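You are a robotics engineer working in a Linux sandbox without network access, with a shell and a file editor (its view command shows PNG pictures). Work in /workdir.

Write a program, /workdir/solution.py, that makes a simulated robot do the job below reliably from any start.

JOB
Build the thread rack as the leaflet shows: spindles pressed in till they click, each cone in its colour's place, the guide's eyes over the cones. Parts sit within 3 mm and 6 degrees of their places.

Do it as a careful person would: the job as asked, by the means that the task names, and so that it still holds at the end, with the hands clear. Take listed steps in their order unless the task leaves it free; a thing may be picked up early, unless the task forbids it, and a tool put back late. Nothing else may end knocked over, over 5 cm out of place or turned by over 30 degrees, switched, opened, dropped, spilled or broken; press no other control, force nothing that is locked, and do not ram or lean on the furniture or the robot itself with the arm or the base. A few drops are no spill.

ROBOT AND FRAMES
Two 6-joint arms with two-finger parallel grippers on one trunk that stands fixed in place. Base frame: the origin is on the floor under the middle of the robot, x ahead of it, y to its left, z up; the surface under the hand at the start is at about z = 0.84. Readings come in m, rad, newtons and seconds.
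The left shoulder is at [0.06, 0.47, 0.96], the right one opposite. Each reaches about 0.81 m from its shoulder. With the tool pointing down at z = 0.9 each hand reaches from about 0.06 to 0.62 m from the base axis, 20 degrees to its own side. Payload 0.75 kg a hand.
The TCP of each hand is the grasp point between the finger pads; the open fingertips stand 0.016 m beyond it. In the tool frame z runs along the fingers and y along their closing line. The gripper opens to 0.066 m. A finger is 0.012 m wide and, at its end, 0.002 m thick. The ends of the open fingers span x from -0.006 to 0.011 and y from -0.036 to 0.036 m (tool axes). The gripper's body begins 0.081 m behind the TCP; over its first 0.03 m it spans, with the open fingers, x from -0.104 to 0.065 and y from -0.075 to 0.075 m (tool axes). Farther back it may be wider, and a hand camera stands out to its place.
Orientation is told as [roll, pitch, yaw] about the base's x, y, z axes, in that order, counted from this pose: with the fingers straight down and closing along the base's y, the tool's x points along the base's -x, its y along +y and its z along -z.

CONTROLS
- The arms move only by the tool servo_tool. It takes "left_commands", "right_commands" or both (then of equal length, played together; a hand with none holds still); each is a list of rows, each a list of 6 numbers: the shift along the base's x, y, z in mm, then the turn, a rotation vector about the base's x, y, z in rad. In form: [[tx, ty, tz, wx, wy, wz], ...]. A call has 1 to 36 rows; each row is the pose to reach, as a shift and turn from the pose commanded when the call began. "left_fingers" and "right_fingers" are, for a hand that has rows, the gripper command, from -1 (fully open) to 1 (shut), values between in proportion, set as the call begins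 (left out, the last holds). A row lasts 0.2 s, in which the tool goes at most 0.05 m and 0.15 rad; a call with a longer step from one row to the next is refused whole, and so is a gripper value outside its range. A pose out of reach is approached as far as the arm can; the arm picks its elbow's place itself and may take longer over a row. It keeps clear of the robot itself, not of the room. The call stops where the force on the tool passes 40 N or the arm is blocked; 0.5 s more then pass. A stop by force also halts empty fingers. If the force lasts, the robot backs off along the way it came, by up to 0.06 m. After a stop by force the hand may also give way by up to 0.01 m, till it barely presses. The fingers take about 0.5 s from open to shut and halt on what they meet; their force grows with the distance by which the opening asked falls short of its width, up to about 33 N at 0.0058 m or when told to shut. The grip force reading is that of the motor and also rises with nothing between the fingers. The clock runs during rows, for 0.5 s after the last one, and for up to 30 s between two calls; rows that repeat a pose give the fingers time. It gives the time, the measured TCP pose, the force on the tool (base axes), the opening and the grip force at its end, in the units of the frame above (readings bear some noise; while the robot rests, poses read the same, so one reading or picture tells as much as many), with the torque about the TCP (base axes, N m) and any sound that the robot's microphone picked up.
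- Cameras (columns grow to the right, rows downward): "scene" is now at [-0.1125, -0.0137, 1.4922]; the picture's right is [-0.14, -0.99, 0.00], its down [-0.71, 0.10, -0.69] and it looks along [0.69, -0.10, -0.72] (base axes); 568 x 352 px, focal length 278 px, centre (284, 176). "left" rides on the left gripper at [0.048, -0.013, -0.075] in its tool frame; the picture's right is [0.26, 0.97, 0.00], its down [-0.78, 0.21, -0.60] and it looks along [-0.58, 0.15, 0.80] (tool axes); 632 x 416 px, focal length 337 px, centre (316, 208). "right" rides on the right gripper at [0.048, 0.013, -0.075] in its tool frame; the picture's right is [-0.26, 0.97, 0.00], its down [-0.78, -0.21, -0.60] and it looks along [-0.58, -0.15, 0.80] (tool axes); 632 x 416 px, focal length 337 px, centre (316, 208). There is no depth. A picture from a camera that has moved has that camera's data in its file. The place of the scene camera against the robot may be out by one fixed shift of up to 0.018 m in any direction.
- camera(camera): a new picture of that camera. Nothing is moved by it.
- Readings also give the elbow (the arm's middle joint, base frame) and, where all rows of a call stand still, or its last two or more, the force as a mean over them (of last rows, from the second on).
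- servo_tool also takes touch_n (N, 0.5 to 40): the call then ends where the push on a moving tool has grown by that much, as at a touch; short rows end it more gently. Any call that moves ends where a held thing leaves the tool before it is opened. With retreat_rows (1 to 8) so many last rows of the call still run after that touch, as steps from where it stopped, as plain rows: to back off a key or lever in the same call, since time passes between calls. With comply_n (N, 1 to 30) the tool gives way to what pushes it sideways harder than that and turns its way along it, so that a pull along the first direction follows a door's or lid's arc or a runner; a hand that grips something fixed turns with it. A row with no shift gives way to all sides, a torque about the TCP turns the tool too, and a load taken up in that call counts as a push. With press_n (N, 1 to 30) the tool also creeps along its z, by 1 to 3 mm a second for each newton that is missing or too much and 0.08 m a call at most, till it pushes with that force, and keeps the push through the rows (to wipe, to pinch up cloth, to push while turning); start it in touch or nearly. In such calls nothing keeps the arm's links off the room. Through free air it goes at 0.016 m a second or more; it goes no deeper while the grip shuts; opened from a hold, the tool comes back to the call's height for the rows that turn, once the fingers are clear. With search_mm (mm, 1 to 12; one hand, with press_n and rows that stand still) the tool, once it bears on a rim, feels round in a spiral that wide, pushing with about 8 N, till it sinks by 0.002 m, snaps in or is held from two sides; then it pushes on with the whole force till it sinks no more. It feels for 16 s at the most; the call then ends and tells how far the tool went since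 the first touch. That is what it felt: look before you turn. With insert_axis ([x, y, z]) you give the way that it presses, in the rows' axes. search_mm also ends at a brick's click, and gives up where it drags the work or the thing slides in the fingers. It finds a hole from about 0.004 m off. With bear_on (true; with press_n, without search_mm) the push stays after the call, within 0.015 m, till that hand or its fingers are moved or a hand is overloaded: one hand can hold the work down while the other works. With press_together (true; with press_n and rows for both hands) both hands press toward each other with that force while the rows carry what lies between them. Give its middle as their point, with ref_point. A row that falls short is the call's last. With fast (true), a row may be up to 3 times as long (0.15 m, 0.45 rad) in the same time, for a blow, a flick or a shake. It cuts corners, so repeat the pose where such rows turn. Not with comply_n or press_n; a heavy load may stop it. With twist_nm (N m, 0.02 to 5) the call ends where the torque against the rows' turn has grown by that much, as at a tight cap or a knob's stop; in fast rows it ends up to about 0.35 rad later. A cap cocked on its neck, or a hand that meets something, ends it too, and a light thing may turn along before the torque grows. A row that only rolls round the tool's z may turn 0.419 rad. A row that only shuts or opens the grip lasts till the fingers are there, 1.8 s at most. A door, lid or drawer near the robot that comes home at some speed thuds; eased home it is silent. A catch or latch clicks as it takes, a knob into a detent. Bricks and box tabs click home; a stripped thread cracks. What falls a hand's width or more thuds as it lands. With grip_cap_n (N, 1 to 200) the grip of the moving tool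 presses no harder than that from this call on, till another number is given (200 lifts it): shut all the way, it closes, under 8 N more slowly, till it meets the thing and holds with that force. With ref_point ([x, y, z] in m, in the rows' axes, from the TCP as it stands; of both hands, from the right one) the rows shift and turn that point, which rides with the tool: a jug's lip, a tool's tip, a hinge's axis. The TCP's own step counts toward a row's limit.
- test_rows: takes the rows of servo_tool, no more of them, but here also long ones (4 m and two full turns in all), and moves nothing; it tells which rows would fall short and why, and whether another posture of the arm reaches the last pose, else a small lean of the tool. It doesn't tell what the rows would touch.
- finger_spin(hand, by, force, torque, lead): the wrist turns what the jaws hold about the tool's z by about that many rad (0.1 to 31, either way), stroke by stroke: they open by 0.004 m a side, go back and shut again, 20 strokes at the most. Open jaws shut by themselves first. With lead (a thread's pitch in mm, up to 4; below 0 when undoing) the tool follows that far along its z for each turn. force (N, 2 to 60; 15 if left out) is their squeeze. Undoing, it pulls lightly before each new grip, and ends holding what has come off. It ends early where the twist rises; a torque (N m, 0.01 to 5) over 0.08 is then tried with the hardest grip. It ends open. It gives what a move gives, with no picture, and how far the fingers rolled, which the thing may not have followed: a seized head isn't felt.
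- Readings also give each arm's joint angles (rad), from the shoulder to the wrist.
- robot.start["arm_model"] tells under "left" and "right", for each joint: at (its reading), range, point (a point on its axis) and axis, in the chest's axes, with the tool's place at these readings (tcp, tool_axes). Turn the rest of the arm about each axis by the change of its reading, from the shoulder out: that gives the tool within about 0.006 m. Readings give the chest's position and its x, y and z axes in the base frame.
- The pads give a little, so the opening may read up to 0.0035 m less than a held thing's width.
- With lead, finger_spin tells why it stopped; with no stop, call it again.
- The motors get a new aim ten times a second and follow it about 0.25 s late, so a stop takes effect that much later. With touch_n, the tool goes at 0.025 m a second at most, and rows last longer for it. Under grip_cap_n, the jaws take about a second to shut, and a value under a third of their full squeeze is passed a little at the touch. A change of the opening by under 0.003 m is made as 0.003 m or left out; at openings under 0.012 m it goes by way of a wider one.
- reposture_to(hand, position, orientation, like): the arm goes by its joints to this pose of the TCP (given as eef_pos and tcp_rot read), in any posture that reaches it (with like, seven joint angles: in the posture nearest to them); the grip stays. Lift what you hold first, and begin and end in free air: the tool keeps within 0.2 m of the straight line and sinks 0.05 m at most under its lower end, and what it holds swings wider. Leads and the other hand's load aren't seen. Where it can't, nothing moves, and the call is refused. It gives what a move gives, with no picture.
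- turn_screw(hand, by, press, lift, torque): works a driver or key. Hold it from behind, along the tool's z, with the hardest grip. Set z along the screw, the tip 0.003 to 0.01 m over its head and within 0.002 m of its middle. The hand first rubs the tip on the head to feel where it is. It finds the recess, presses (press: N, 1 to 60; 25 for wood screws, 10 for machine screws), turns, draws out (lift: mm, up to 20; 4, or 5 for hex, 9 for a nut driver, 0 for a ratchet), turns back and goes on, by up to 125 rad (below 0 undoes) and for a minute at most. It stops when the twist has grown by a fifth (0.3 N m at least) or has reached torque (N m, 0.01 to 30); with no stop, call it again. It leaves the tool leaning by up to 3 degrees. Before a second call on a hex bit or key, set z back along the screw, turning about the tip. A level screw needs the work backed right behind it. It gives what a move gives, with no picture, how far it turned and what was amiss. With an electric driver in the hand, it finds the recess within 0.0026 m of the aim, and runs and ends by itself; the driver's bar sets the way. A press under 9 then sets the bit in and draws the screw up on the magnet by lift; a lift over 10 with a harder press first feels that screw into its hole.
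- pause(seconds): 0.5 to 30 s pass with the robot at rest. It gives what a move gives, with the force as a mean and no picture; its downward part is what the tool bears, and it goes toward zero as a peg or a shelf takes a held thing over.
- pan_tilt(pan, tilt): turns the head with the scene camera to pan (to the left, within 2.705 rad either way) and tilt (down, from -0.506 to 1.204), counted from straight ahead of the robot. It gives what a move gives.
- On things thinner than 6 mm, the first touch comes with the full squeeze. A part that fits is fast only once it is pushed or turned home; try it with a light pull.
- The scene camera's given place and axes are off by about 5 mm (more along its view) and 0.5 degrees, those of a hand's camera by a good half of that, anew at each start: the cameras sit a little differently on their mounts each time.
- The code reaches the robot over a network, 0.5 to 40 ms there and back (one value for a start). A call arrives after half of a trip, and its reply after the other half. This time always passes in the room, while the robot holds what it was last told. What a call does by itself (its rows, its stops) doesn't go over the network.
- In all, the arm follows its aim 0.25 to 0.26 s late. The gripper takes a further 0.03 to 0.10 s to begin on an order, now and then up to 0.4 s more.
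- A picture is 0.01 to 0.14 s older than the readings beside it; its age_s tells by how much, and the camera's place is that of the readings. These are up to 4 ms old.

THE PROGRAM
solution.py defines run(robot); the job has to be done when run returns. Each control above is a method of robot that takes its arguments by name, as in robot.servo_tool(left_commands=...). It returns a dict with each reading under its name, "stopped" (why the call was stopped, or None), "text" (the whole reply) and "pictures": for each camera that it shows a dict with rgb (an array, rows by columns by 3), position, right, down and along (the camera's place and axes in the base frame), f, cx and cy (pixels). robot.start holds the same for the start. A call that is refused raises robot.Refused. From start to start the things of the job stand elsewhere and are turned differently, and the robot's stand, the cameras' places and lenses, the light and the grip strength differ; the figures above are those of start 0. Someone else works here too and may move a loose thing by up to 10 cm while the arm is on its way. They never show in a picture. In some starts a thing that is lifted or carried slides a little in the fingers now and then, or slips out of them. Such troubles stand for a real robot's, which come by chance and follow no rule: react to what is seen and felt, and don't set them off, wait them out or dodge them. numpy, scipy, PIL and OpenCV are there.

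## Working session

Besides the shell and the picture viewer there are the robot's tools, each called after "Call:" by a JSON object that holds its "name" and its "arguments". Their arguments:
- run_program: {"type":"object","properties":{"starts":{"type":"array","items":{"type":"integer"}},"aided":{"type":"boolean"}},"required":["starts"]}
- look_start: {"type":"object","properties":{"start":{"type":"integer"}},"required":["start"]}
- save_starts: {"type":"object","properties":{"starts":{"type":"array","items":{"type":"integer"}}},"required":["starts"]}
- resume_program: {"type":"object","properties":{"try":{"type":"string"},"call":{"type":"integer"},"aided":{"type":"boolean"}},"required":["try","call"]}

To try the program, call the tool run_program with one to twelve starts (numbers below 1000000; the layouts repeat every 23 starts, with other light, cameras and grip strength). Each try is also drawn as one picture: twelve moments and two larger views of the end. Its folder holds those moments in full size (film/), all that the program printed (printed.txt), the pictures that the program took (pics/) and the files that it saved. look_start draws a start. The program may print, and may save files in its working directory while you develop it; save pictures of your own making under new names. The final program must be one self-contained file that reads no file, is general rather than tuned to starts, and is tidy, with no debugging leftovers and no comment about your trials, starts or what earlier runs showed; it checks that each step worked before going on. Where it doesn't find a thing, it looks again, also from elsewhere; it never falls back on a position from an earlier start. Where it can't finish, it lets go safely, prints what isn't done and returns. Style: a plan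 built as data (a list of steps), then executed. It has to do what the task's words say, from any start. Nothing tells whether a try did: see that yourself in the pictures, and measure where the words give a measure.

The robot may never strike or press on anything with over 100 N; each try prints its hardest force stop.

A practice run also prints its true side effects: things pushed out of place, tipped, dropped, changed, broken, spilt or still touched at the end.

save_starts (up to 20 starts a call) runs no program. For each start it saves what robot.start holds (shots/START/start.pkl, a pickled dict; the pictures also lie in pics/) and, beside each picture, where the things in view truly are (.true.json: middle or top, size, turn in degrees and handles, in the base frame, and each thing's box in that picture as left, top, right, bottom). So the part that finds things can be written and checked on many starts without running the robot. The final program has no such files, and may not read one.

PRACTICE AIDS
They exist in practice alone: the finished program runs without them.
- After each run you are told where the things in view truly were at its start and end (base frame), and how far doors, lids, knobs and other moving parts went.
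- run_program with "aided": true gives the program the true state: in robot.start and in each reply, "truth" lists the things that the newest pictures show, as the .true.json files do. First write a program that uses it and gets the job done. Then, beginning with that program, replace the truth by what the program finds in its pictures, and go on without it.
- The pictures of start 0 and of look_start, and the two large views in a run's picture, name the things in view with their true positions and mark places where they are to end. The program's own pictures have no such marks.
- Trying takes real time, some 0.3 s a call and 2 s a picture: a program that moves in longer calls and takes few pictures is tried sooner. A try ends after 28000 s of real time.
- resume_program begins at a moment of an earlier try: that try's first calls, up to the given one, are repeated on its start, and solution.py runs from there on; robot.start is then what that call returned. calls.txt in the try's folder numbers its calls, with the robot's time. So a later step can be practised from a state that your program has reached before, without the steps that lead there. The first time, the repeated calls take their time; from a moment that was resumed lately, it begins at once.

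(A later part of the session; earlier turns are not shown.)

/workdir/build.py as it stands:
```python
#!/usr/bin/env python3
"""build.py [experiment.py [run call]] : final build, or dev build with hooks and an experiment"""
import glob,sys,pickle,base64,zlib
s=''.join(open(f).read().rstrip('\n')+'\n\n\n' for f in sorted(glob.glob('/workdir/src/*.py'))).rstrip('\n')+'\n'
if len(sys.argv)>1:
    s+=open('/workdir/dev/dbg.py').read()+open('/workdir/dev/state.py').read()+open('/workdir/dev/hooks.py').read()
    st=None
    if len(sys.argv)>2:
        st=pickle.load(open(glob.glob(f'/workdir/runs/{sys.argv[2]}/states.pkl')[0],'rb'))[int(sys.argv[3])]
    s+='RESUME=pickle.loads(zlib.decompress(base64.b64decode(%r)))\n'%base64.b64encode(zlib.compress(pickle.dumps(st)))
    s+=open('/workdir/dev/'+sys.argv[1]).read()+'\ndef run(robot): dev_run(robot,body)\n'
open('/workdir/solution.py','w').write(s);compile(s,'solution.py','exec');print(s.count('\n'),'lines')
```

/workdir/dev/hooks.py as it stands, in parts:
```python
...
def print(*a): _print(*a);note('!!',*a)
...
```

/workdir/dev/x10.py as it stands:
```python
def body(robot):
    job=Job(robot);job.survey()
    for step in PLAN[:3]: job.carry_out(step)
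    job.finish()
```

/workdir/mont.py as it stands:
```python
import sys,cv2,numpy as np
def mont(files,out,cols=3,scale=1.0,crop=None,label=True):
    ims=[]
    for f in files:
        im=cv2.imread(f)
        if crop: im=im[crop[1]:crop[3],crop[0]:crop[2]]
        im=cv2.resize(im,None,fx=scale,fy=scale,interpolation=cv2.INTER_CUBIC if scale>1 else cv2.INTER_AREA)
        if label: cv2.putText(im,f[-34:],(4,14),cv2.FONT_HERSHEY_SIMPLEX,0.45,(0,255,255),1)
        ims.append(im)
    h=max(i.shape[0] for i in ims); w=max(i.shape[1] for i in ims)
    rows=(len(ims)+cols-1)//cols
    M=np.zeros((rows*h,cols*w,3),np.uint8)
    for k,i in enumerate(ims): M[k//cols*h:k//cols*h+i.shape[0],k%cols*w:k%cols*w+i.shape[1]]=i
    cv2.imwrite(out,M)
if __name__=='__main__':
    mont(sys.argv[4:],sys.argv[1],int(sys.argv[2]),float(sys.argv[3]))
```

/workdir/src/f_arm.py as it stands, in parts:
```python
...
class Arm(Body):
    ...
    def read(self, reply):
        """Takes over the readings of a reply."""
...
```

Call:
{"name": "run_program", "arguments": {"starts": [120,121,122,123,124,125,126,127,128,129,130,131], "aided": false}}

```text
start 120: the program ran to its end; ended at 1702 s after 798 calls; force stops 0; side effects: none; picture: runs/039_start120/film.png
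truly, at the start (base frame, m): cone pad middle [0.402, 0.228, 0.855], turned -126.0 degrees; cone holder middle [0.325, -0.241, 0.869], turned 83.0 degrees; cone pad middle [0.515, 0.149, 0.855], turned 145.0 degrees; cone holder middle [0.437, -0.269, 0.869], turned 11.0 degrees; cone pad middle [0.561, 0.307, 0.844], turned 30.0 degrees; cone holder middle [0.583, -0.267, 0.869], turned -90.0 degrees; cone of thread middle [0.555, -0.37, 0.904], turned -90.0 degrees; cone of thread middle [0.384, -0.337, 0.904], turned -93.0 degrees; cone of thread middle [0.46, -0.37, 0.904], turned -90.0 degrees; square mast middle [0.51, 0.235, 0.951], turned -90.0 degrees; thread guide middle [0.374, -0.09, 0.862], turned -90.0 degrees; spindle middle [0.365, 0.09, 0.896], turned -90.0 degrees; spindle middle [0.46, 0.09, 0.896], turned -90.0 degrees; spindle middle [0.555, 0.09, 0.896], turned -90.0 degrees; thread kit board middle [0.46, -0.09, 0.86], turned -90.0 degrees; thread rack base middle [0.525, -0.09, 0.873], turned -90.0 degrees
truly, at the end (base frame, m): cone pad middle [0.503, -0.175, 0.873], turned 45.0 degrees; cone pad middle [0.503, -0.006, 0.873], turned 55.0 degrees; cone pad middle [0.503, -0.09, 0.873], turned -71.0 degrees; cone of thread middle [0.504, -0.006, 0.931], turned 174.0 degrees; cone of thread middle [0.504, -0.091, 0.931], turned 96.0 degrees; cone of thread middle [0.503, -0.175, 0.931], turned 98.0 degrees; square mast middle [0.567, -0.09, 0.969], turned 0.0 degrees; thread guide middle [0.536, -0.09, 1.06], turned -90.0 degrees
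The thread rack is built.

start 121: the program ran to its end; ended at 1523 s after 782 calls; force stops 0; side effects: none; picture: runs/039_start121/film.png
truly, at the start (base frame, m): cone pad middle [0.33, 0.185, 0.855], turned 132.0 degrees; cone holder middle [0.403, -0.267, 0.869], turned -94.0 degrees; cone pad middle [0.416, 0.251, 0.855], turned -73.0 degrees; cone holder middle [0.296, -0.24, 0.864], turned -165.0 degrees; cone pad middle [0.643, 0.212, 0.844], turned -150.0 degrees; cone holder middle [0.58, -0.3, 0.869], turned 104.0 degrees; cone of thread middle [0.555, -0.37, 0.904], turned -90.0 degrees; cone of thread middle [0.304, -0.523, 0.862], turned 1.0 degrees; cone of thread middle [0.407, -0.442, 0.904], turned 27.0 degrees; square mast middle [0.51, 0.235, 0.951], turned -90.0 degrees; thread guide middle [0.374, -0.09, 0.862], turned -90.0 degrees; spindle middle [0.365, 0.09, 0.896], turned -90.0 degrees; spindle middle [0.46, 0.09, 0.896], turned -90.0 degrees; spindle middle [0.555, 0.09, 0.896], turned -90.0 degrees; thread kit board middle [0.46, -0.09, 0.86], turned -90.0 degrees; thread rack base middle [0.525, -0.09, 0.873], turned -90.0 degrees
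truly, at the end (base frame, m): cone pad middle [0.503, -0.176, 0.873], turned 122.0 degrees; cone pad middle [0.503, -0.09, 0.873], turned 10.0 degrees; cone pad middle [0.503, -0.006, 0.873], turned 140.0 degrees; cone of thread middle [0.503, -0.006, 0.931], turned -40.0 degrees; cone of thread middle [0.503, -0.089, 0.931], turned 114.0 degrees; cone of thread middle [0.502, -0.176, 0.931], turned -126.0 degrees; square mast middle [0.567, -0.09, 0.969], turned 0.0 degrees; thread guide middle [0.535, -0.091, 1.06], turned -90.0 degrees
The thread rack is built.

start 122: the program ran to its end; ended at 1841 s after 837 calls; force stops 0; side effects: none; picture: runs/039_start122/film.png
truly, at the start (base frame, m): cone pad middle [0.393, 0.264, 0.855], turned 87.0 degrees; cone holder middle [0.449, -0.176, 0.869], turned 168.0 degrees; cone pad middle [0.595, 0.219, 0.855], turned -161.0 degrees; cone holder middle [0.506, -0.211, 0.869], turned -4.0 degrees; cone pad middle [0.483, 0.314, 0.855], turned -4.0 degrees; cone holder middle [0.655, -0.225, 0.869], turned -21.0 degrees; cone of thread middle [0.605, -0.32, 0.904], turned -90.0 degrees; cone of thread middle [0.401, -0.327, 0.904], turned -25.0 degrees; cone of thread middle [0.51, -0.32, 0.904], turned -90.0 degrees; square mast middle [0.56, 0.285, 0.951], turned -90.0 degrees; thread guide middle [0.424, -0.04, 0.862], turned -90.0 degrees; spindle middle [0.415, 0.14, 0.896], turned -90.0 degrees; spindle middle [0.51, 0.14, 0.896], turned -90.0 degrees; spindle middle [0.605, 0.14, 0.896], turned -90.0 degrees; thread kit board middle [0.51, -0.04, 0.86], turned -90.0 degrees; thread rack base middle [0.575, -0.04, 0.873], turned -90.0 degrees
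truly, at the end (base frame, m): cone pad middle [0.552, -0.125, 0.873], turned 158.0 degrees; cone pad middle [0.552, 0.046, 0.873], turned 157.0 degrees; cone pad middle [0.553, -0.04, 0.873], turned 55.0 degrees; cone of thread middle [0.551, 0.045, 0.931], turned -160.0 degrees; cone of thread middle [0.552, -0.041, 0.931], turned 140.0 degrees; cone of thread middle [0.552, -0.124, 0.931], turned -108.0 degrees; square mast middle [0.616, -0.04, 0.969], turned -179.0 degrees; thread guide middle [0.585, -0.04, 1.06], turned -89.0 degrees
The thread rack is built.

start 123: the program ran to its end; ended at 1770 s after 848 calls; force stops 1, the hardest at 40 N; side effects: none; picture: runs/039_start123/film.png
truly, at the start (base frame, m): cone pad middle [0.4, 0.246, 0.855], turned -156.0 degrees; cone holder middle [0.494, -0.251, 0.869], turned -162.0 degrees; cone pad middle [0.591, 0.358, 0.844], turned -147.0 degrees; cone holder middle [0.371, -0.174, 0.869], turned 19.0 degrees; cone pad middle [0.662, 0.222, 0.855], turned 132.0 degrees; cone holder middle [0.623, -0.211, 0.869], turned -29.0 degrees; cone of thread middle [0.605, -0.32, 0.904], turned -90.0 degrees; cone of thread middle [0.383, -0.321, 0.904], turned -107.0 degrees; cone of thread middle [0.406, -0.48, 0.862], turned -157.0 degrees; square mast middle [0.56, 0.285, 0.951], turned -90.0 degrees; thread guide middle [0.424, -0.04, 0.862], turned -90.0 degrees; spindle middle [0.415, 0.14, 0.896], turned -90.0 degrees; spindle middle [0.51, 0.14, 0.896], turned -90.0 degrees; spindle middle [0.605, 0.14, 0.896], turned -90.0 degrees; thread kit board middle [0.51, -0.04, 0.86], turned -90.0 degrees; thread rack base middle [0.575, -0.04, 0.873], turned -90.0 degrees
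truly, at the end (base frame, m): cone pad middle [0.553, -0.125, 0.873], turned -125.0 degrees; cone pad middle [0.553, -0.04, 0.873], turned -94.0 degrees; cone pad middle [0.553, 0.045, 0.873], turned 39.0 degrees; cone of thread middle [0.553, 0.044, 0.931], turned -17.0 degrees; cone of thread middle [0.552, -0.041, 0.931], turned -17.0 degrees; cone of thread middle [0.554, -0.126, 0.931], turned -76.0 degrees; square mast middle [0.617, -0.04, 0.969], turned 180.0 degrees; thread guide middle [0.585, -0.04, 1.06], turned -90.0 degrees
pad, left: the left arm was stopped: stopped in row 2 (left hand): the force on the tool passed its limit at 40 N (the readings are from after the stop); the commanded pose is now the measured one
The thread rack is built.

start 124: the program ran to its end; ended at 1838 s after 862 calls; force stops 0; side effects: none; picture: runs/039_start124/film.png
truly, at the start (base frame, m): cone pad middle [0.454, 0.262, 0.855], turned -102.0 degrees; cone holder middle [0.365, -0.28, 0.869], turned -90.0 degrees; cone pad middle [0.354, 0.272, 0.855], turned -147.0 degrees; cone holder middle [0.52, -0.28, 0.869], turned -34.0 degrees; cone pad middle [0.578, 0.244, 0.855], turned 33.0 degrees; cone holder middle [0.59, -0.274, 0.869], turned 88.0 degrees; cone of thread middle [0.414, -0.349, 0.904], turned 78.0 degrees; cone of thread middle [0.318, -0.359, 0.904], turned 7.0 degrees; cone of thread middle [0.317, -0.531, 0.863], turned 4.0 degrees; square mast middle [0.51, 0.235, 0.951], turned -90.0 degrees; thread guide middle [0.374, -0.09, 0.862], turned -90.0 degrees; spindle middle [0.365, 0.09, 0.896], turned -90.0 degrees; spindle middle [0.46, 0.09, 0.896], turned -90.0 degrees; spindle middle [0.555, 0.09, 0.896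], turned -90.0 degrees; thread kit board middle [0.46, -0.09, 0.86], turned -90.0 degrees; thread rack base middle [0.525, -0.09, 0.873], turned -90.0 degrees
truly, at the end (base frame, m): cone pad middle [0.504, -0.09, 0.873], turned 119.0 degrees; cone pad middle [0.503, -0.175, 0.873], turned 48.0 degrees; cone pad middle [0.503, -0.004, 0.873], turned 65.0 degrees; cone of thread middle [0.502, -0.006, 0.931], turned 161.0 degrees; cone of thread middle [0.502, -0.09, 0.931], turned -164.0 degrees; cone of thread middle [0.504, -0.175, 0.931], turned -158.0 degrees; square mast middle [0.566, -0.09, 0.969], turned 0.0 degrees; thread guide middle [0.535, -0.09, 1.06], turned -90.0 degrees
The thread rack is built.

start 125: the program ran to its end; ended at 1648 s after 771 calls; force stops 0; side effects: none; picture: runs/039_start125/film.png
truly, at the start (base frame, m): cone pad middle [0.405, 0.16, 0.855], turned 57.0 degrees; cone holder middle [0.351, -0.25, 0.869], turned 134.0 degrees; cone pad middle [0.504, 0.166, 0.855], turned 99.0 degrees; cone holder middle [0.468, -0.256, 0.869], turned 69.0 degrees; cone pad middle [0.413, 0.244, 0.855], turned -85.0 degrees; cone holder middle [0.554, -0.293, 0.869], turned -116.0 degrees; cone of thread middle [0.555, -0.37, 0.904], turned -90.0 degrees; cone of thread middle [0.395, -0.526, 0.863], turned -8.0 degrees; cone of thread middle [0.46, -0.37, 0.904], turned -90.0 degrees; square mast middle [0.51, 0.235, 0.951], turned -90.0 degrees; thread guide middle [0.377, -0.056, 0.862], turned -87.0 degrees; spindle middle [0.365, 0.09, 0.896], turned -90.0 degrees; spindle middle [0.46, 0.09, 0.896], turned -90.0 degrees; spindle middle [0.555, 0.09, 0.896], turned -90.0 degrees; thread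 kit board middle [0.46, -0.09, 0.86], turned -90.0 degrees; thread rack base middle [0.525, -0.09, 0.873], turned -90.0 degrees
truly, at the end (base frame, m): cone pad middle [0.504, -0.175, 0.873], turned 7.0 degrees; cone pad middle [0.503, -0.006, 0.873], turned -20.0 degrees; cone pad middle [0.504, -0.09, 0.873], turned -165.0 degrees; cone of thread middle [0.502, -0.005, 0.931], turned 174.0 degrees; cone of thread middle [0.503, -0.09, 0.931], turned -142.0 degrees; cone of thread middle [0.503, -0.175, 0.931], turned -92.0 degrees; square mast middle [0.567, -0.09, 0.969], turned 0.0 degrees; thread guide middle [0.536, -0.09, 1.06], turned -90.0 degrees
The thread rack is built.

start 126: the program ran to its end; ended at 1579 s after 760 calls; force stops 0; side effects: none; picture: runs/039_start126/film.png
truly, at the start (base frame, m): cone pad middle [0.335, 0.232, 0.855], turned -117.0 degrees; cone holder middle [0.387, -0.184, 0.869], turned 128.0 degrees; cone pad middle [0.613, 0.389, 0.844], turned 85.0 degrees; cone holder middle [0.46, -0.23, 0.869], turned -90.0 degrees; cone pad middle [0.508, 0.208, 0.855], turned 2.0 degrees; cone holder middle [0.575, -0.231, 0.869], turned -157.0 degrees; cone of thread middle [0.555, -0.32, 0.904], turned -90.0 degrees; cone of thread middle [0.352, -0.274, 0.904], turned 10.0 degrees; cone of thread middle [0.407, -0.387, 0.904], turned -170.0 degrees; square mast middle [0.51, 0.285, 0.951], turned -90.0 degrees; thread guide middle [0.374, -0.04, 0.862], turned -90.0 degrees; spindle middle [0.365, 0.14, 0.896], turned -90.0 degrees; spindle middle [0.46, 0.14, 0.896], turned -90.0 degrees; spindle middle [0.555, 0.14, 0.896], turned -90.0 degrees; thread kit board middle [0.46, -0.04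, 0.86], turned -90.0 degrees; thread rack base middle [0.525, -0.04, 0.873], turned -90.0 degrees
truly, at the end (base frame, m): cone pad middle [0.503, -0.125, 0.873], turned -146.0 degrees; cone pad middle [0.503, -0.04, 0.873], turned 145.0 degrees; cone pad middle [0.503, 0.044, 0.873], turned -118.0 degrees; cone of thread middle [0.502, 0.045, 0.931], turned -21.0 degrees; cone of thread middle [0.502, -0.041, 0.931], turned -180.0 degrees; cone of thread middle [0.503, -0.125, 0.931], turned 32.0 degrees; square mast middle [0.567, -0.04, 0.969], turned -90.0 degrees; thread guide middle [0.536, -0.04, 1.061], turned -90.0 degrees
pad, left: no hand can take the pad to its place
The thread rack is built.

start 127: the program ran to its end; ended at 1792 s after 815 calls; force stops 0; side effects: none; picture: runs/039_start127/film.png
truly, at the start (base frame, m): cone pad middle [0.4, 0.166, 0.855], turned -51.0 degrees; cone holder middle [0.369, -0.353, 0.869], turned -5.0 degrees; cone pad middle [0.307, 0.094, 0.855], turned -26.0 degrees; cone holder middle [0.432, -0.358, 0.869], turned -71.0 degrees; cone pad middle [0.614, 0.147, 0.854], turned -141.0 degrees; cone holder middle [0.552, -0.359, 0.869], turned -168.0 degrees; cone of thread middle [0.555, -0.47, 0.904], turned -90.0 degrees; cone of thread middle [0.316, -0.46, 0.904], turned -76.0 degrees; cone of thread middle [0.345, -0.643, 0.862], turned -159.0 degrees; square mast middle [0.51, 0.135, 0.951], turned -90.0 degrees; thread guide middle [0.374, -0.19, 0.862], turned -90.0 degrees; spindle middle [0.365, -0.01, 0.896], turned -90.0 degrees; spindle middle [0.46, -0.01, 0.896], turned -90.0 degrees; spindle middle [0.555, -0.01, 0.896], turned -90.0 degrees; thread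 kit board middle [0.46, -0.19, 0.86], turned -90.0 degrees; thread rack base middle [0.525, -0.19, 0.873], turned -90.0 degrees
truly, at the end (base frame, m): cone pad middle [0.504, -0.19, 0.873], turned -101.0 degrees; cone pad middle [0.503, -0.275, 0.873], turned 95.0 degrees; cone pad middle [0.503, -0.105, 0.873], turned -124.0 degrees; cone of thread middle [0.504, -0.105, 0.931], turned 166.0 degrees; cone of thread middle [0.503, -0.19, 0.931], turned 137.0 degrees; cone of thread middle [0.503, -0.275, 0.931], turned -56.0 degrees; square mast middle [0.567, -0.19, 0.969], turned 0.0 degrees; thread guide middle [0.535, -0.19, 1.06], turned -90.0 degrees
The thread rack is built.

start 128: the program ran to its end; ended at 370 s after 151 calls; force stops 0; side effects: ts pin1 is still touched; picture: runs/039_start128/film.png
truly, at the start (base frame, m): cone pad middle [0.368, 0.303, 0.844], turned -176.0 degrees; cone holder middle [0.335, -0.305, 0.869], turned -70.0 degrees; cone pad middle [0.358, 0.211, 0.855], turned -168.0 degrees; cone holder middle [0.402, -0.252, 0.869], turned 25.0 degrees; cone pad middle [0.51, 0.099, 0.855], turned -142.0 degrees; cone holder middle [0.578, -0.341, 0.869], turned 171.0 degrees; cone of thread middle [0.555, -0.42, 0.904], turned -90.0 degrees; cone of thread middle [0.354, -0.587, 0.862], turned 180.0 degrees; cone of thread middle [0.324, -0.397, 0.904], turned -165.0 degrees; square mast middle [0.51, 0.185, 0.951], turned -90.0 degrees; thread guide middle [0.363, -0.111, 0.862], turned -104.0 degrees; spindle middle [0.365, 0.04, 0.896], turned -90.0 degrees; spindle middle [0.46, 0.04, 0.896], turned -90.0 degrees; spindle middle [0.555, 0.04, 0.896], turned -90.0 degrees; thread kit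 board middle [0.46, -0.14, 0.86], turned -90.0 degrees; thread rack base middle [0.525, -0.14, 0.873], turned -90.0 degrees
truly, at the end (base frame, m): cone pad middle [0.368, 0.303, 0.844], turned -176.0 degrees; cone holder middle [0.335, -0.305, 0.869], turned -70.0 degrees; cone pad middle [0.358, 0.211, 0.855], turned -168.0 degrees; cone holder middle [0.402, -0.252, 0.869], turned 25.0 degrees; cone pad middle [0.51, 0.099, 0.855], turned -142.0 degrees; cone holder middle [0.578, -0.341, 0.869], turned 171.0 degrees; cone of thread middle [0.555, -0.42, 0.904], turned -90.0 degrees; cone of thread middle [0.354, -0.587, 0.862], turned 180.0 degrees; cone of thread middle [0.324, -0.397, 0.904], turned -165.0 degrees; square mast middle [0.51, 0.185, 0.951], turned -90.0 degrees; thread guide middle [0.363, -0.111, 0.862], turned -104.0 degrees; spindle middle [0.388, -0.579, 1.259], turned 84.0 degrees; spindle middle [0.46, 0.04, 0.896], turned -90.0 degrees; spindle middle [0.555, 0.04, 0.896], turned -90.0 degrees
spindle, right: the spindle or its place has moved
spindle, right: the spindle or its place has moved
spindle, right: the spindle or its place has moved
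spindle, right: the spindle or its place has moved
spindle, right: the spindle or its place has moved
spindle, right: the spindle or its place has moved
Giving up: the spindle or its place has moved
Not done: spindle (right), spindle (middle), spindle (left), pad (right), pad (middle), pad (left), holder (left), holder (middle), holder (right), red cone (left), yellow cone (middle), blue cone (right), mast (socket), guide (socket)

start 129: the program ran to its end; ended at 1691 s after 845 calls; force stops 0; side effects: none; picture: runs/039_start129/film.png
truly, at the start (base frame, m): cone pad middle [0.499, 0.237, 0.855], turned 14.0 degrees; cone holder middle [0.419, -0.196, 0.869], turned -11.0 degrees; cone pad middle [0.502, 0.352, 0.844], turned 98.0 degrees; cone holder middle [0.361, -0.176, 0.869], turned -96.0 degrees; cone pad middle [0.38, 0.288, 0.855], turned 132.0 degrees; cone holder middle [0.477, -0.217, 0.869], turned 175.0 degrees; cone of thread middle [0.405, -0.398, 0.904], turned -31.0 degrees; cone of thread middle [0.428, -0.309, 0.904], turned 99.0 degrees; cone of thread middle [0.51, -0.32, 0.904], turned -90.0 degrees; square mast middle [0.56, 0.285, 0.951], turned -90.0 degrees; thread guide middle [0.424, -0.04, 0.862], turned -90.0 degrees; spindle middle [0.415, 0.14, 0.896], turned -90.0 degrees; spindle middle [0.51, 0.14, 0.896], turned -90.0 degrees; spindle middle [0.605, 0.14, 0.896], turned -90.0 degrees; thread kit board middle [0.51, -0.04, 0.86], turned -90.0 degrees; thread rack base middle [0.575, -0.04, 0.873], turned -90.0 degrees
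truly, at the end (base frame, m): cone pad middle [0.553, 0.046, 0.873], turned -79.0 degrees; cone pad middle [0.553, -0.04, 0.873], turned -162.0 degrees; cone pad middle [0.553, -0.125, 0.873], turned 139.0 degrees; cone of thread middle [0.553, 0.045, 0.931], turned -120.0 degrees; cone of thread middle [0.552, -0.039, 0.931], turned -117.0 degrees; cone of thread middle [0.553, -0.124, 0.931], turned -103.0 degrees; square mast middle [0.617, -0.04, 0.969], turned -180.0 degrees; thread guide middle [0.586, -0.04, 1.06], turned -90.0 degrees
The thread rack is built.

start 130: the program ran to its end; ended at 1556 s after 812 calls; force stops 0; side effects: none; picture: runs/039_start130/film.png
truly, at the start (base frame, m): cone pad middle [0.41, 0.157, 0.855], turned 74.0 degrees; cone holder middle [0.294, -0.3, 0.864], turned 71.0 degrees; cone pad middle [0.454, 0.277, 0.853], turned 72.0 degrees; cone holder middle [0.478, -0.255, 0.869], turned 135.0 degrees; cone pad middle [0.592, 0.263, 0.855], turned 61.0 degrees; cone holder middle [0.396, -0.24, 0.869], turned -89.0 degrees; cone of thread middle [0.555, -0.37, 0.904], turned -90.0 degrees; cone of thread middle [0.387, -0.33, 0.904], turned -173.0 degrees; cone of thread middle [0.46, -0.37, 0.904], turned -90.0 degrees; square mast middle [0.51, 0.235, 0.951], turned -90.0 degrees; thread guide middle [0.374, -0.09, 0.862], turned -90.0 degrees; spindle middle [0.365, 0.09, 0.896], turned -90.0 degrees; spindle middle [0.46, 0.09, 0.896], turned -90.0 degrees; spindle middle [0.555, 0.09, 0.896], turned -90.0 degrees; thread kit board middle [0.46, -0.09, 0.86], turned -90.0 degrees; thread rack base middle [0.525, -0.09, 0.873], turned -90.0 degrees
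truly, at the end (base frame, m): cone pad middle [0.504, -0.175, 0.873], turned 14.0 degrees; cone pad middle [0.503, -0.089, 0.873], turned 25.0 degrees; cone pad middle [0.503, -0.004, 0.873], turned 142.0 degrees; cone of thread middle [0.503, -0.004, 0.931], turned 175.0 degrees; cone of thread middle [0.505, -0.09, 0.931], turned 8.0 degrees; cone of thread middle [0.503, -0.175, 0.931], turned -98.0 degrees; square mast middle [0.567, -0.09, 0.969], turned 0.0 degrees; thread guide middle [0.536, -0.09, 1.06], turned -90.0 degrees
The thread rack is built.

start 131: the program ran to its end; ended at 1659 s after 807 calls; force stops 0; side effects: none; picture: runs/039_start131/film.png
truly, at the start (base frame, m): cone pad middle [0.478, 0.332, 0.844], turned 27.0 degrees; cone holder middle [0.327, -0.253, 0.869], turned 44.0 degrees; cone pad middle [0.456, 0.222, 0.855], turned 72.0 degrees; cone holder middle [0.456, -0.262, 0.869], turned 72.0 degrees; cone pad middle [0.613, 0.244, 0.855], turned -70.0 degrees; cone holder middle [0.536, -0.269, 0.869], turned 12.0 degrees; cone of thread middle [0.555, -0.37, 0.904], turned -90.0 degrees; cone of thread middle [0.415, -0.371, 0.904], turned 176.0 degrees; cone of thread middle [0.36, -0.529, 0.862], turned -7.0 degrees; square mast middle [0.51, 0.235, 0.951], turned -90.0 degrees; thread guide middle [0.374, -0.099, 0.862], turned -105.0 degrees; spindle middle [0.365, 0.09, 0.896], turned -90.0 degrees; spindle middle [0.46, 0.09, 0.896], turned -90.0 degrees; spindle middle [0.555, 0.09, 0.896], turned -90.0 degrees; thread kit board middle [0.46, -0.09, 0.86], turned -90.0 degrees; thread rack base middle [0.525, -0.09, 0.873], turned -90.0 degrees
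truly, at the end (base frame, m): cone pad middle [0.502, -0.175, 0.873], turned 72.0 degrees; cone pad middle [0.503, -0.09, 0.873], turned 76.0 degrees; cone pad middle [0.503, -0.004, 0.873], turned -25.0 degrees; cone of thread middle [0.502, -0.005, 0.931], turned 174.0 degrees; cone of thread middle [0.505, -0.091, 0.931], turned 153.0 degrees; cone of thread middle [0.502, -0.174, 0.931], turned -115.0 degrees; square mast middle [0.567, -0.09, 0.969], turned 0.0 degrees; thread guide middle [0.536, -0.09, 1.06], turned -90.0 degrees
The thread rack is built.
```

```bash
cd /workdir; ls runs/039_start128 runs/039_start128/pics | head -70 | tr '\n' ' '; sed -n 1,60p runs/039_start128/calls.txt | cut -c1-110
```

```text
runs/039_start128: calls.txt film film.png pics printed.txt solution.py  runs/039_start128/pics: 000_left.json 000_left.png 000_right.json 000_right.png 000_scene.json 000_scene.png 010_scene.json 010_scene.png 013_left.json 013_left.png 015_left.json 015_left.png 018_left.json 018_left.png 022_right.json 022_right.png 024_right.json 024_right.png 027_right.json 027_right.png 028_scene.json 028_scene.png 035_right.json 035_right.png 037_right.json 037_right.png 050_right.json 050_right.png 063_right.json 063_right.png 064_left.json 064_left.png 069_left.json 069_left.png 085_right.json 085_right.png 086_left.json 086_left.png 091_left.json 091_left.png 107_right.json 107_right.png 108_left.json 108_left.png 113_scene.json 113_scene.png 124_right.json 124_right.png 125_left.json 125_left.png 128_scene.json 128_scene.png 137_right.json 137_right.png 138_left.json 138_left.png 144_left.json 144_left.png 149_scene.json 149_scene.png 158_right.json 1 0.8 s reposture_to
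2 2.7 s servo_tool
3 7.3 s servo_tool
4 8.0 s reposture_to
5 9.7 s servo_tool
6 13.1 s servo_tool
7 14.2 s pan_tilt
8 14.3 s camera
9 33.2 s servo_tool
10 33.2 s camera
11 37.2 s servo_tool
12 37.3 s camera
13 41.9 s servo_tool
14 41.9 s camera
15 48.5 s servo_tool
16 49.2 s servo_tool
17 49.2 s camera
18 52.2 s servo_tool
19 52.2 s camera
20 55.7 s servo_tool
21 55.7 s camera
22 56.4 s camera
23 65.0 s servo_tool
24 69.7 s servo_tool
25 74.5 s servo_tool
26 76.2 s servo_tool
27 76.2 s camera
28 78.5 s servo_tool
29 78.5 s camera
30 81.5 s servo_tool
31 82.4 s servo_tool
32 83.1 s servo_tool
33 83.9 s servo_tool
34 84.6 s servo_tool
35 85.4 s servo_tool
36 86.9 s servo_tool
37 87.6 s servo_tool
38 88.3 s servo_tool
39 89.5 s servo_tool
40 89.5 s camera
41 97.5 s servo_tool
42 100.7 s servo_tool
43 103.8 s servo_tool
44 106.2 s servo_tool
45 111.7 s servo_tool
46 116.4 s servo_tool
47 120.9 s servo_tool
48 125.4 s servo_tool
49 125.5 s camera
50 127.4 s camera
51 131.8 s servo_tool
52 132.5 s servo_tool
53 133.2 s servo_tool
54 133.3 s camera
55 136.3 s servo_tool
56 137.0 s servo_tool
57 137.7 s servo_tool
58 138.4 s servo_tool
59 139.2 s servo_tool
60 139.9 s servo_tool
```

View /workdir/runs/039_start128/film.png

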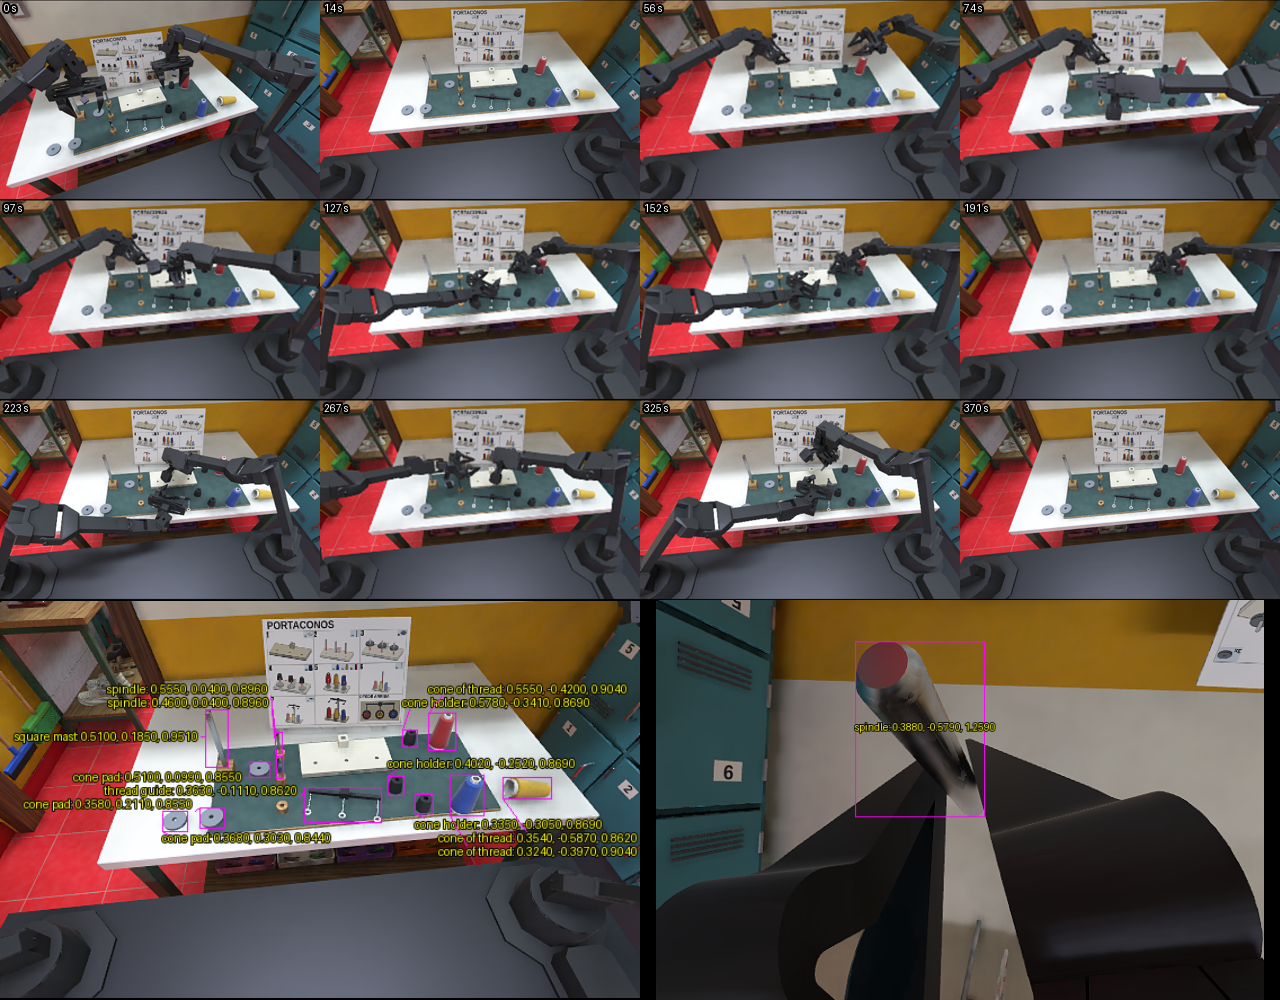

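```bash
cd /workdir; python3 - <<'E'
exec(open('mont.py').read().split("if __name__")[0])
d='runs/039_start128/pics/'
mont([d+f+'.png' for f in '013_left 015_left 018_left 022_right 024_right 027_right 037_right 050_right 063_right 064_left 069_left 085_right 086_left 091_left 107_right 108_left'.split()],'v/a.png',4,0.72)
E
./build.py x10.py
```

```text
2587 lines
```

View /workdir/v/a.png

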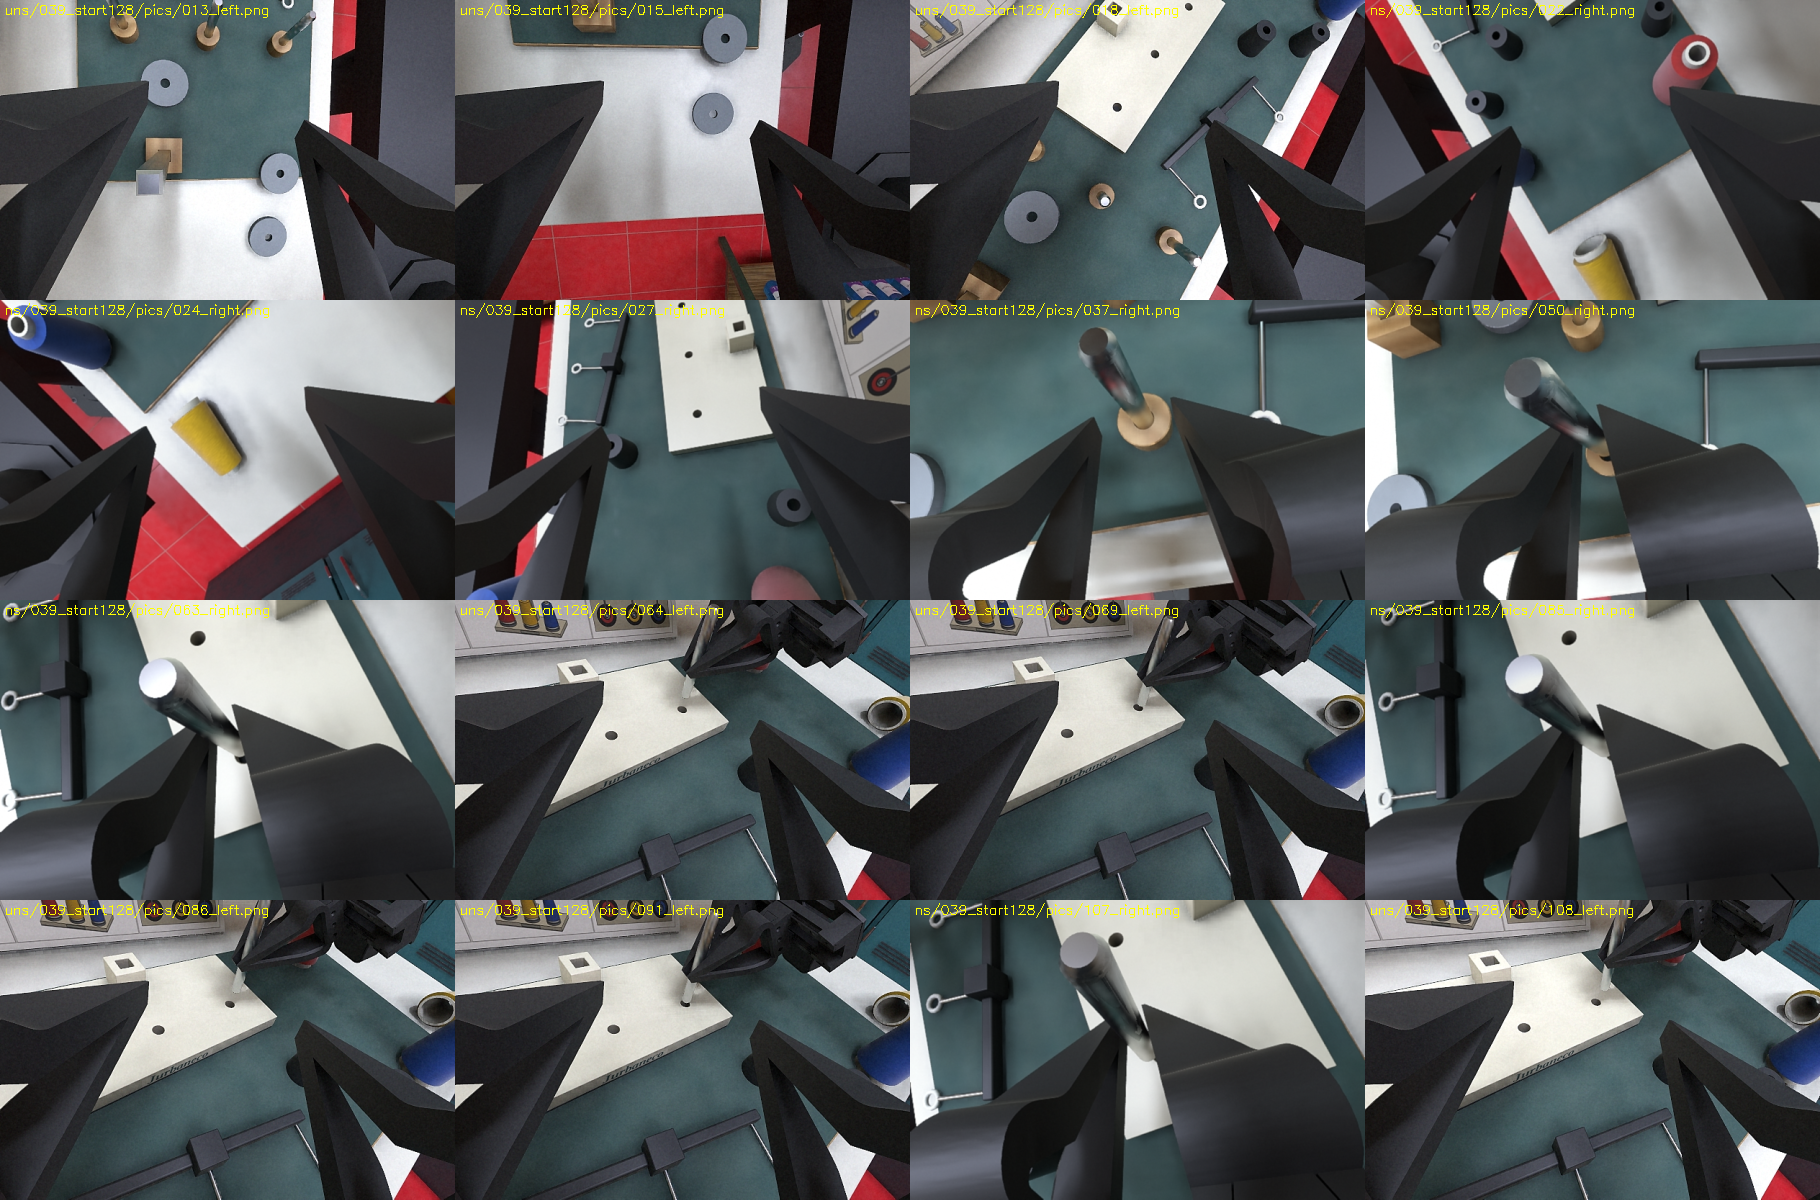

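Call:
{"name": "run_program", "arguments": {"starts": [128], "aided": true}}

```text
start 128: the program ran to its end; ended at 445 s after 185 calls; force stops 0; side effects: none; picture: runs/040_start128/film.png
truly, at the start (base frame, m): cone pad middle [0.368, 0.303, 0.844], turned -176.0 degrees; cone holder middle [0.335, -0.305, 0.869], turned -70.0 degrees; cone pad middle [0.358, 0.211, 0.855], turned -168.0 degrees; cone holder middle [0.402, -0.252, 0.869], turned 25.0 degrees; cone pad middle [0.51, 0.099, 0.855], turned -142.0 degrees; cone holder middle [0.578, -0.341, 0.869], turned 171.0 degrees; cone of thread middle [0.555, -0.42, 0.904], turned -90.0 degrees; cone of thread middle [0.354, -0.587, 0.862], turned 180.0 degrees; cone of thread middle [0.324, -0.397, 0.904], turned -165.0 degrees; square mast middle [0.51, 0.185, 0.951], turned -90.0 degrees; thread guide middle [0.363, -0.111, 0.862], turned -104.0 degrees; spindle middle [0.365, 0.04, 0.896], turned -90.0 degrees; spindle middle [0.46, 0.04, 0.896], turned -90.0 degrees; spindle middle [0.555, 0.04, 0.896], turned -90.0 degrees; thread kit board middle [0.46, -0.14, 0.86], turned -90.0 degrees; thread rack base middle [0.525, -0.14, 0.873], turned -90.0 degrees
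truly, at the end (base frame, m): cone pad middle [0.368, 0.303, 0.844], turned -176.0 degrees; cone holder middle [0.335, -0.305, 0.869], turned -70.0 degrees; cone pad middle [0.358, 0.211, 0.855], turned -168.0 degrees; cone holder middle [0.402, -0.252, 0.869], turned 25.0 degrees; cone pad middle [0.51, 0.099, 0.855], turned -142.0 degrees; cone holder middle [0.578, -0.341, 0.869], turned 171.0 degrees; cone of thread middle [0.555, -0.42, 0.904], turned -90.0 degrees; cone of thread middle [0.354, -0.587, 0.862], turned 180.0 degrees; cone of thread middle [0.324, -0.397, 0.904], turned -165.0 degrees; square mast middle [0.51, 0.185, 0.951], turned -90.0 degrees; thread guide middle [0.363, -0.111, 0.862], turned -104.0 degrees; spindle middle [0.503, -0.225, 0.899], turned -33.0 degrees; spindle middle [0.503, -0.14, 0.899], turned 140.0 degrees; spindle middle [0.503, -0.055, 0.899], turned -148.0 degrees
spindle, right: the spindle or its place has moved
spindle, right: the spindle or its place has moved
calls 186 pics 43 t 445.1 real 863
```

```bash
cd /workdir; grep -v "^      step" runs/040_start128/detail.txt | sed -E 's/ (boa|red|yel|blu|hol|gui|pad)[0-9]+\/[0-9]+(\[[^]]*\])?//g' | cut -c1-200 | sed -n 7,48p; python3 - <<'E'
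exec(open('mont.py').read().split("if __name__")[0])
import glob
fs=[f for f in sorted(glob.glob('runs/040_start128/o0*.jpg')) if 28<int(f[-8:-4])<90]
print(fs)
mont(fs[:9],'v/a.png',3,0.62)
E
```

```text
== call 21 t=58 surveyed
  > plan_legs #21 1.1s spindle R45/36(0.9)
#26 look right 1.3s spi78/101[-2 3 0] fin65/78 fin98/78 
#28 look right 1.5s spi66/108[-2 3 0] fin64/78 fin98/78 
  > grasp #32 31.5s True spindle w 8.7 F 23
#36 look right 1.9s spi73/109[-2 2 1] spi81/15[-2 4 0] fin31/54 fin96/55 
  > plan_legs #36 0.0s spindle R45/36(0.6)
  > watch #44 26.9s left
#45 look right 2.4s bas88/105[-1 4 0] spi68/108[0 4 1] fin44/54 fin97/55 
  > refit_held 0mm/0deg [0 4 1] 00mm0.75
#46 look left 6.8s bas94/319[-1 4 0] spi65/91[0 4 1] fin96/78 fin96/74 fin41/40 fin31/41 
  > refit_held 19mm/1deg [0  3 -18] 019mm0.65
!! spindle, right: the spindle or its place has moved
  > recover #48 6.9s 
#49 look head 1.4s bas88/117[-1 4 0] spi79/26[-1  4 -18] spi82/26[-2 4 0] mas88/100[-3 4 0] 
  > plan_legs #49 0.0s spindle R47/36(0.5)
  > watch #56 15.6s left
#57 look right 1.3s bas74/79[-1 4 0] spi38/94[0  4 -18] fin48/56 fin96/56 
  > refit_held 19mm/1deg [1 4 1] 019mm0.68
#58 look left 3.4s bas94/167[-1 4 0] spi81/31[0 4 0] fin98/78 fin91/74 
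!! spindle, right: the spindle or its place has moved
  > recover #60 3.9s 
#61 look head 1.5s bas89/106[-1 4 0] spi89/28[-2 4 0] spi83/27[-2 4 0] mas87/100[-3 4 0] 
  > plan_legs #61 0.0s spindle R46/36(0.7)
  > watch #65 3.4s left
#66 look right 1.3s bas88/127[-1 4 0] spi74/109[1 4 0] fin43/54 fin95/55 
#67 look left 3.7s bas97/293[-1 4 0] spi71/100[0 4 0] fin97/78 fin98/74 fin88/18 fin32/36 
#71 look left 2.6s bas96/267[-1 4 0] spi73/99[0 3 1] fin95/78 fin98/74 fin87/20 fin27/35 
#79 look right 5.8s bas91/100[-1 4 0] spi71/102[0 4 0] fin41/54 fin95/55 
#80 look left 26.2s bas95/227[-1 4 0] spi69/79[1 3 1] fin92/78 fin98/74 fin70/17 fin34/32 
  > enter #80 83.1s rel [0.2 0.1 6.3] tilt [-0.4  0.3  0. ] sd [0.3 0.5 0.3]
  > push #82 4.1s 8 [-0.1  0.3  1.5] F [0.  0.3 4. ] 
  > push #83 4.1s 11 [-0.4  0.2  1.2] F [0.4 0.6 6.8] 
   #84 servo_tool {} heard: snap
  > push #84 3.7s 14 [-0.4 -0.3  0.4] F [ 0.3  0.1 10.3] snap
  > push #85 3.5s 4 [-0.4 -0.1  0.3] F [-1.1 -0.2  1.4] snap
#88 look left 2.7s bas97/237[-1 4 0] spi85/95[0 4 0] fin94/78 fin98/74 fin71/72 fin55/39 
#89 look right 2.9s bas82/186[-1 4 0] spi79/112[0 4 0] fin75/78 fin93/78 
  > leave_in_seat #89 10.7s 
== call 89 t=211 spindle right [-0.  -0.   0.2]
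  > plan_legs #89 2.6s spindle R45/36(1.0)
#93 look right 13.6s bas96/23[0 4 0] spi82/109[-2 4 0] spi90/36[-2 5 0] fin65/78 fin97/78 
['runs/040_start128/o0036.jpg', 'runs/040_start128/o0045.jpg', 'runs/040_start128/o0046.jpg', 'runs/040_start128/o0049.jpg', 'runs/040_start128/o0057.jpg', 'runs/040_start128/o0058.jpg', 'runs/040_start128/o0061.jpg', 'runs/040_start128/o0066.jpg', 'runs/040_start128/o0067.jpg', 'runs/040_start128/o0071.jpg', 'runs/040_start128/o0079.jpg', 'runs/040_start128/o0080.jpg', 'runs/040_start128/o0088.jpg', 'runs/040_start128/o0089.jpg']
```

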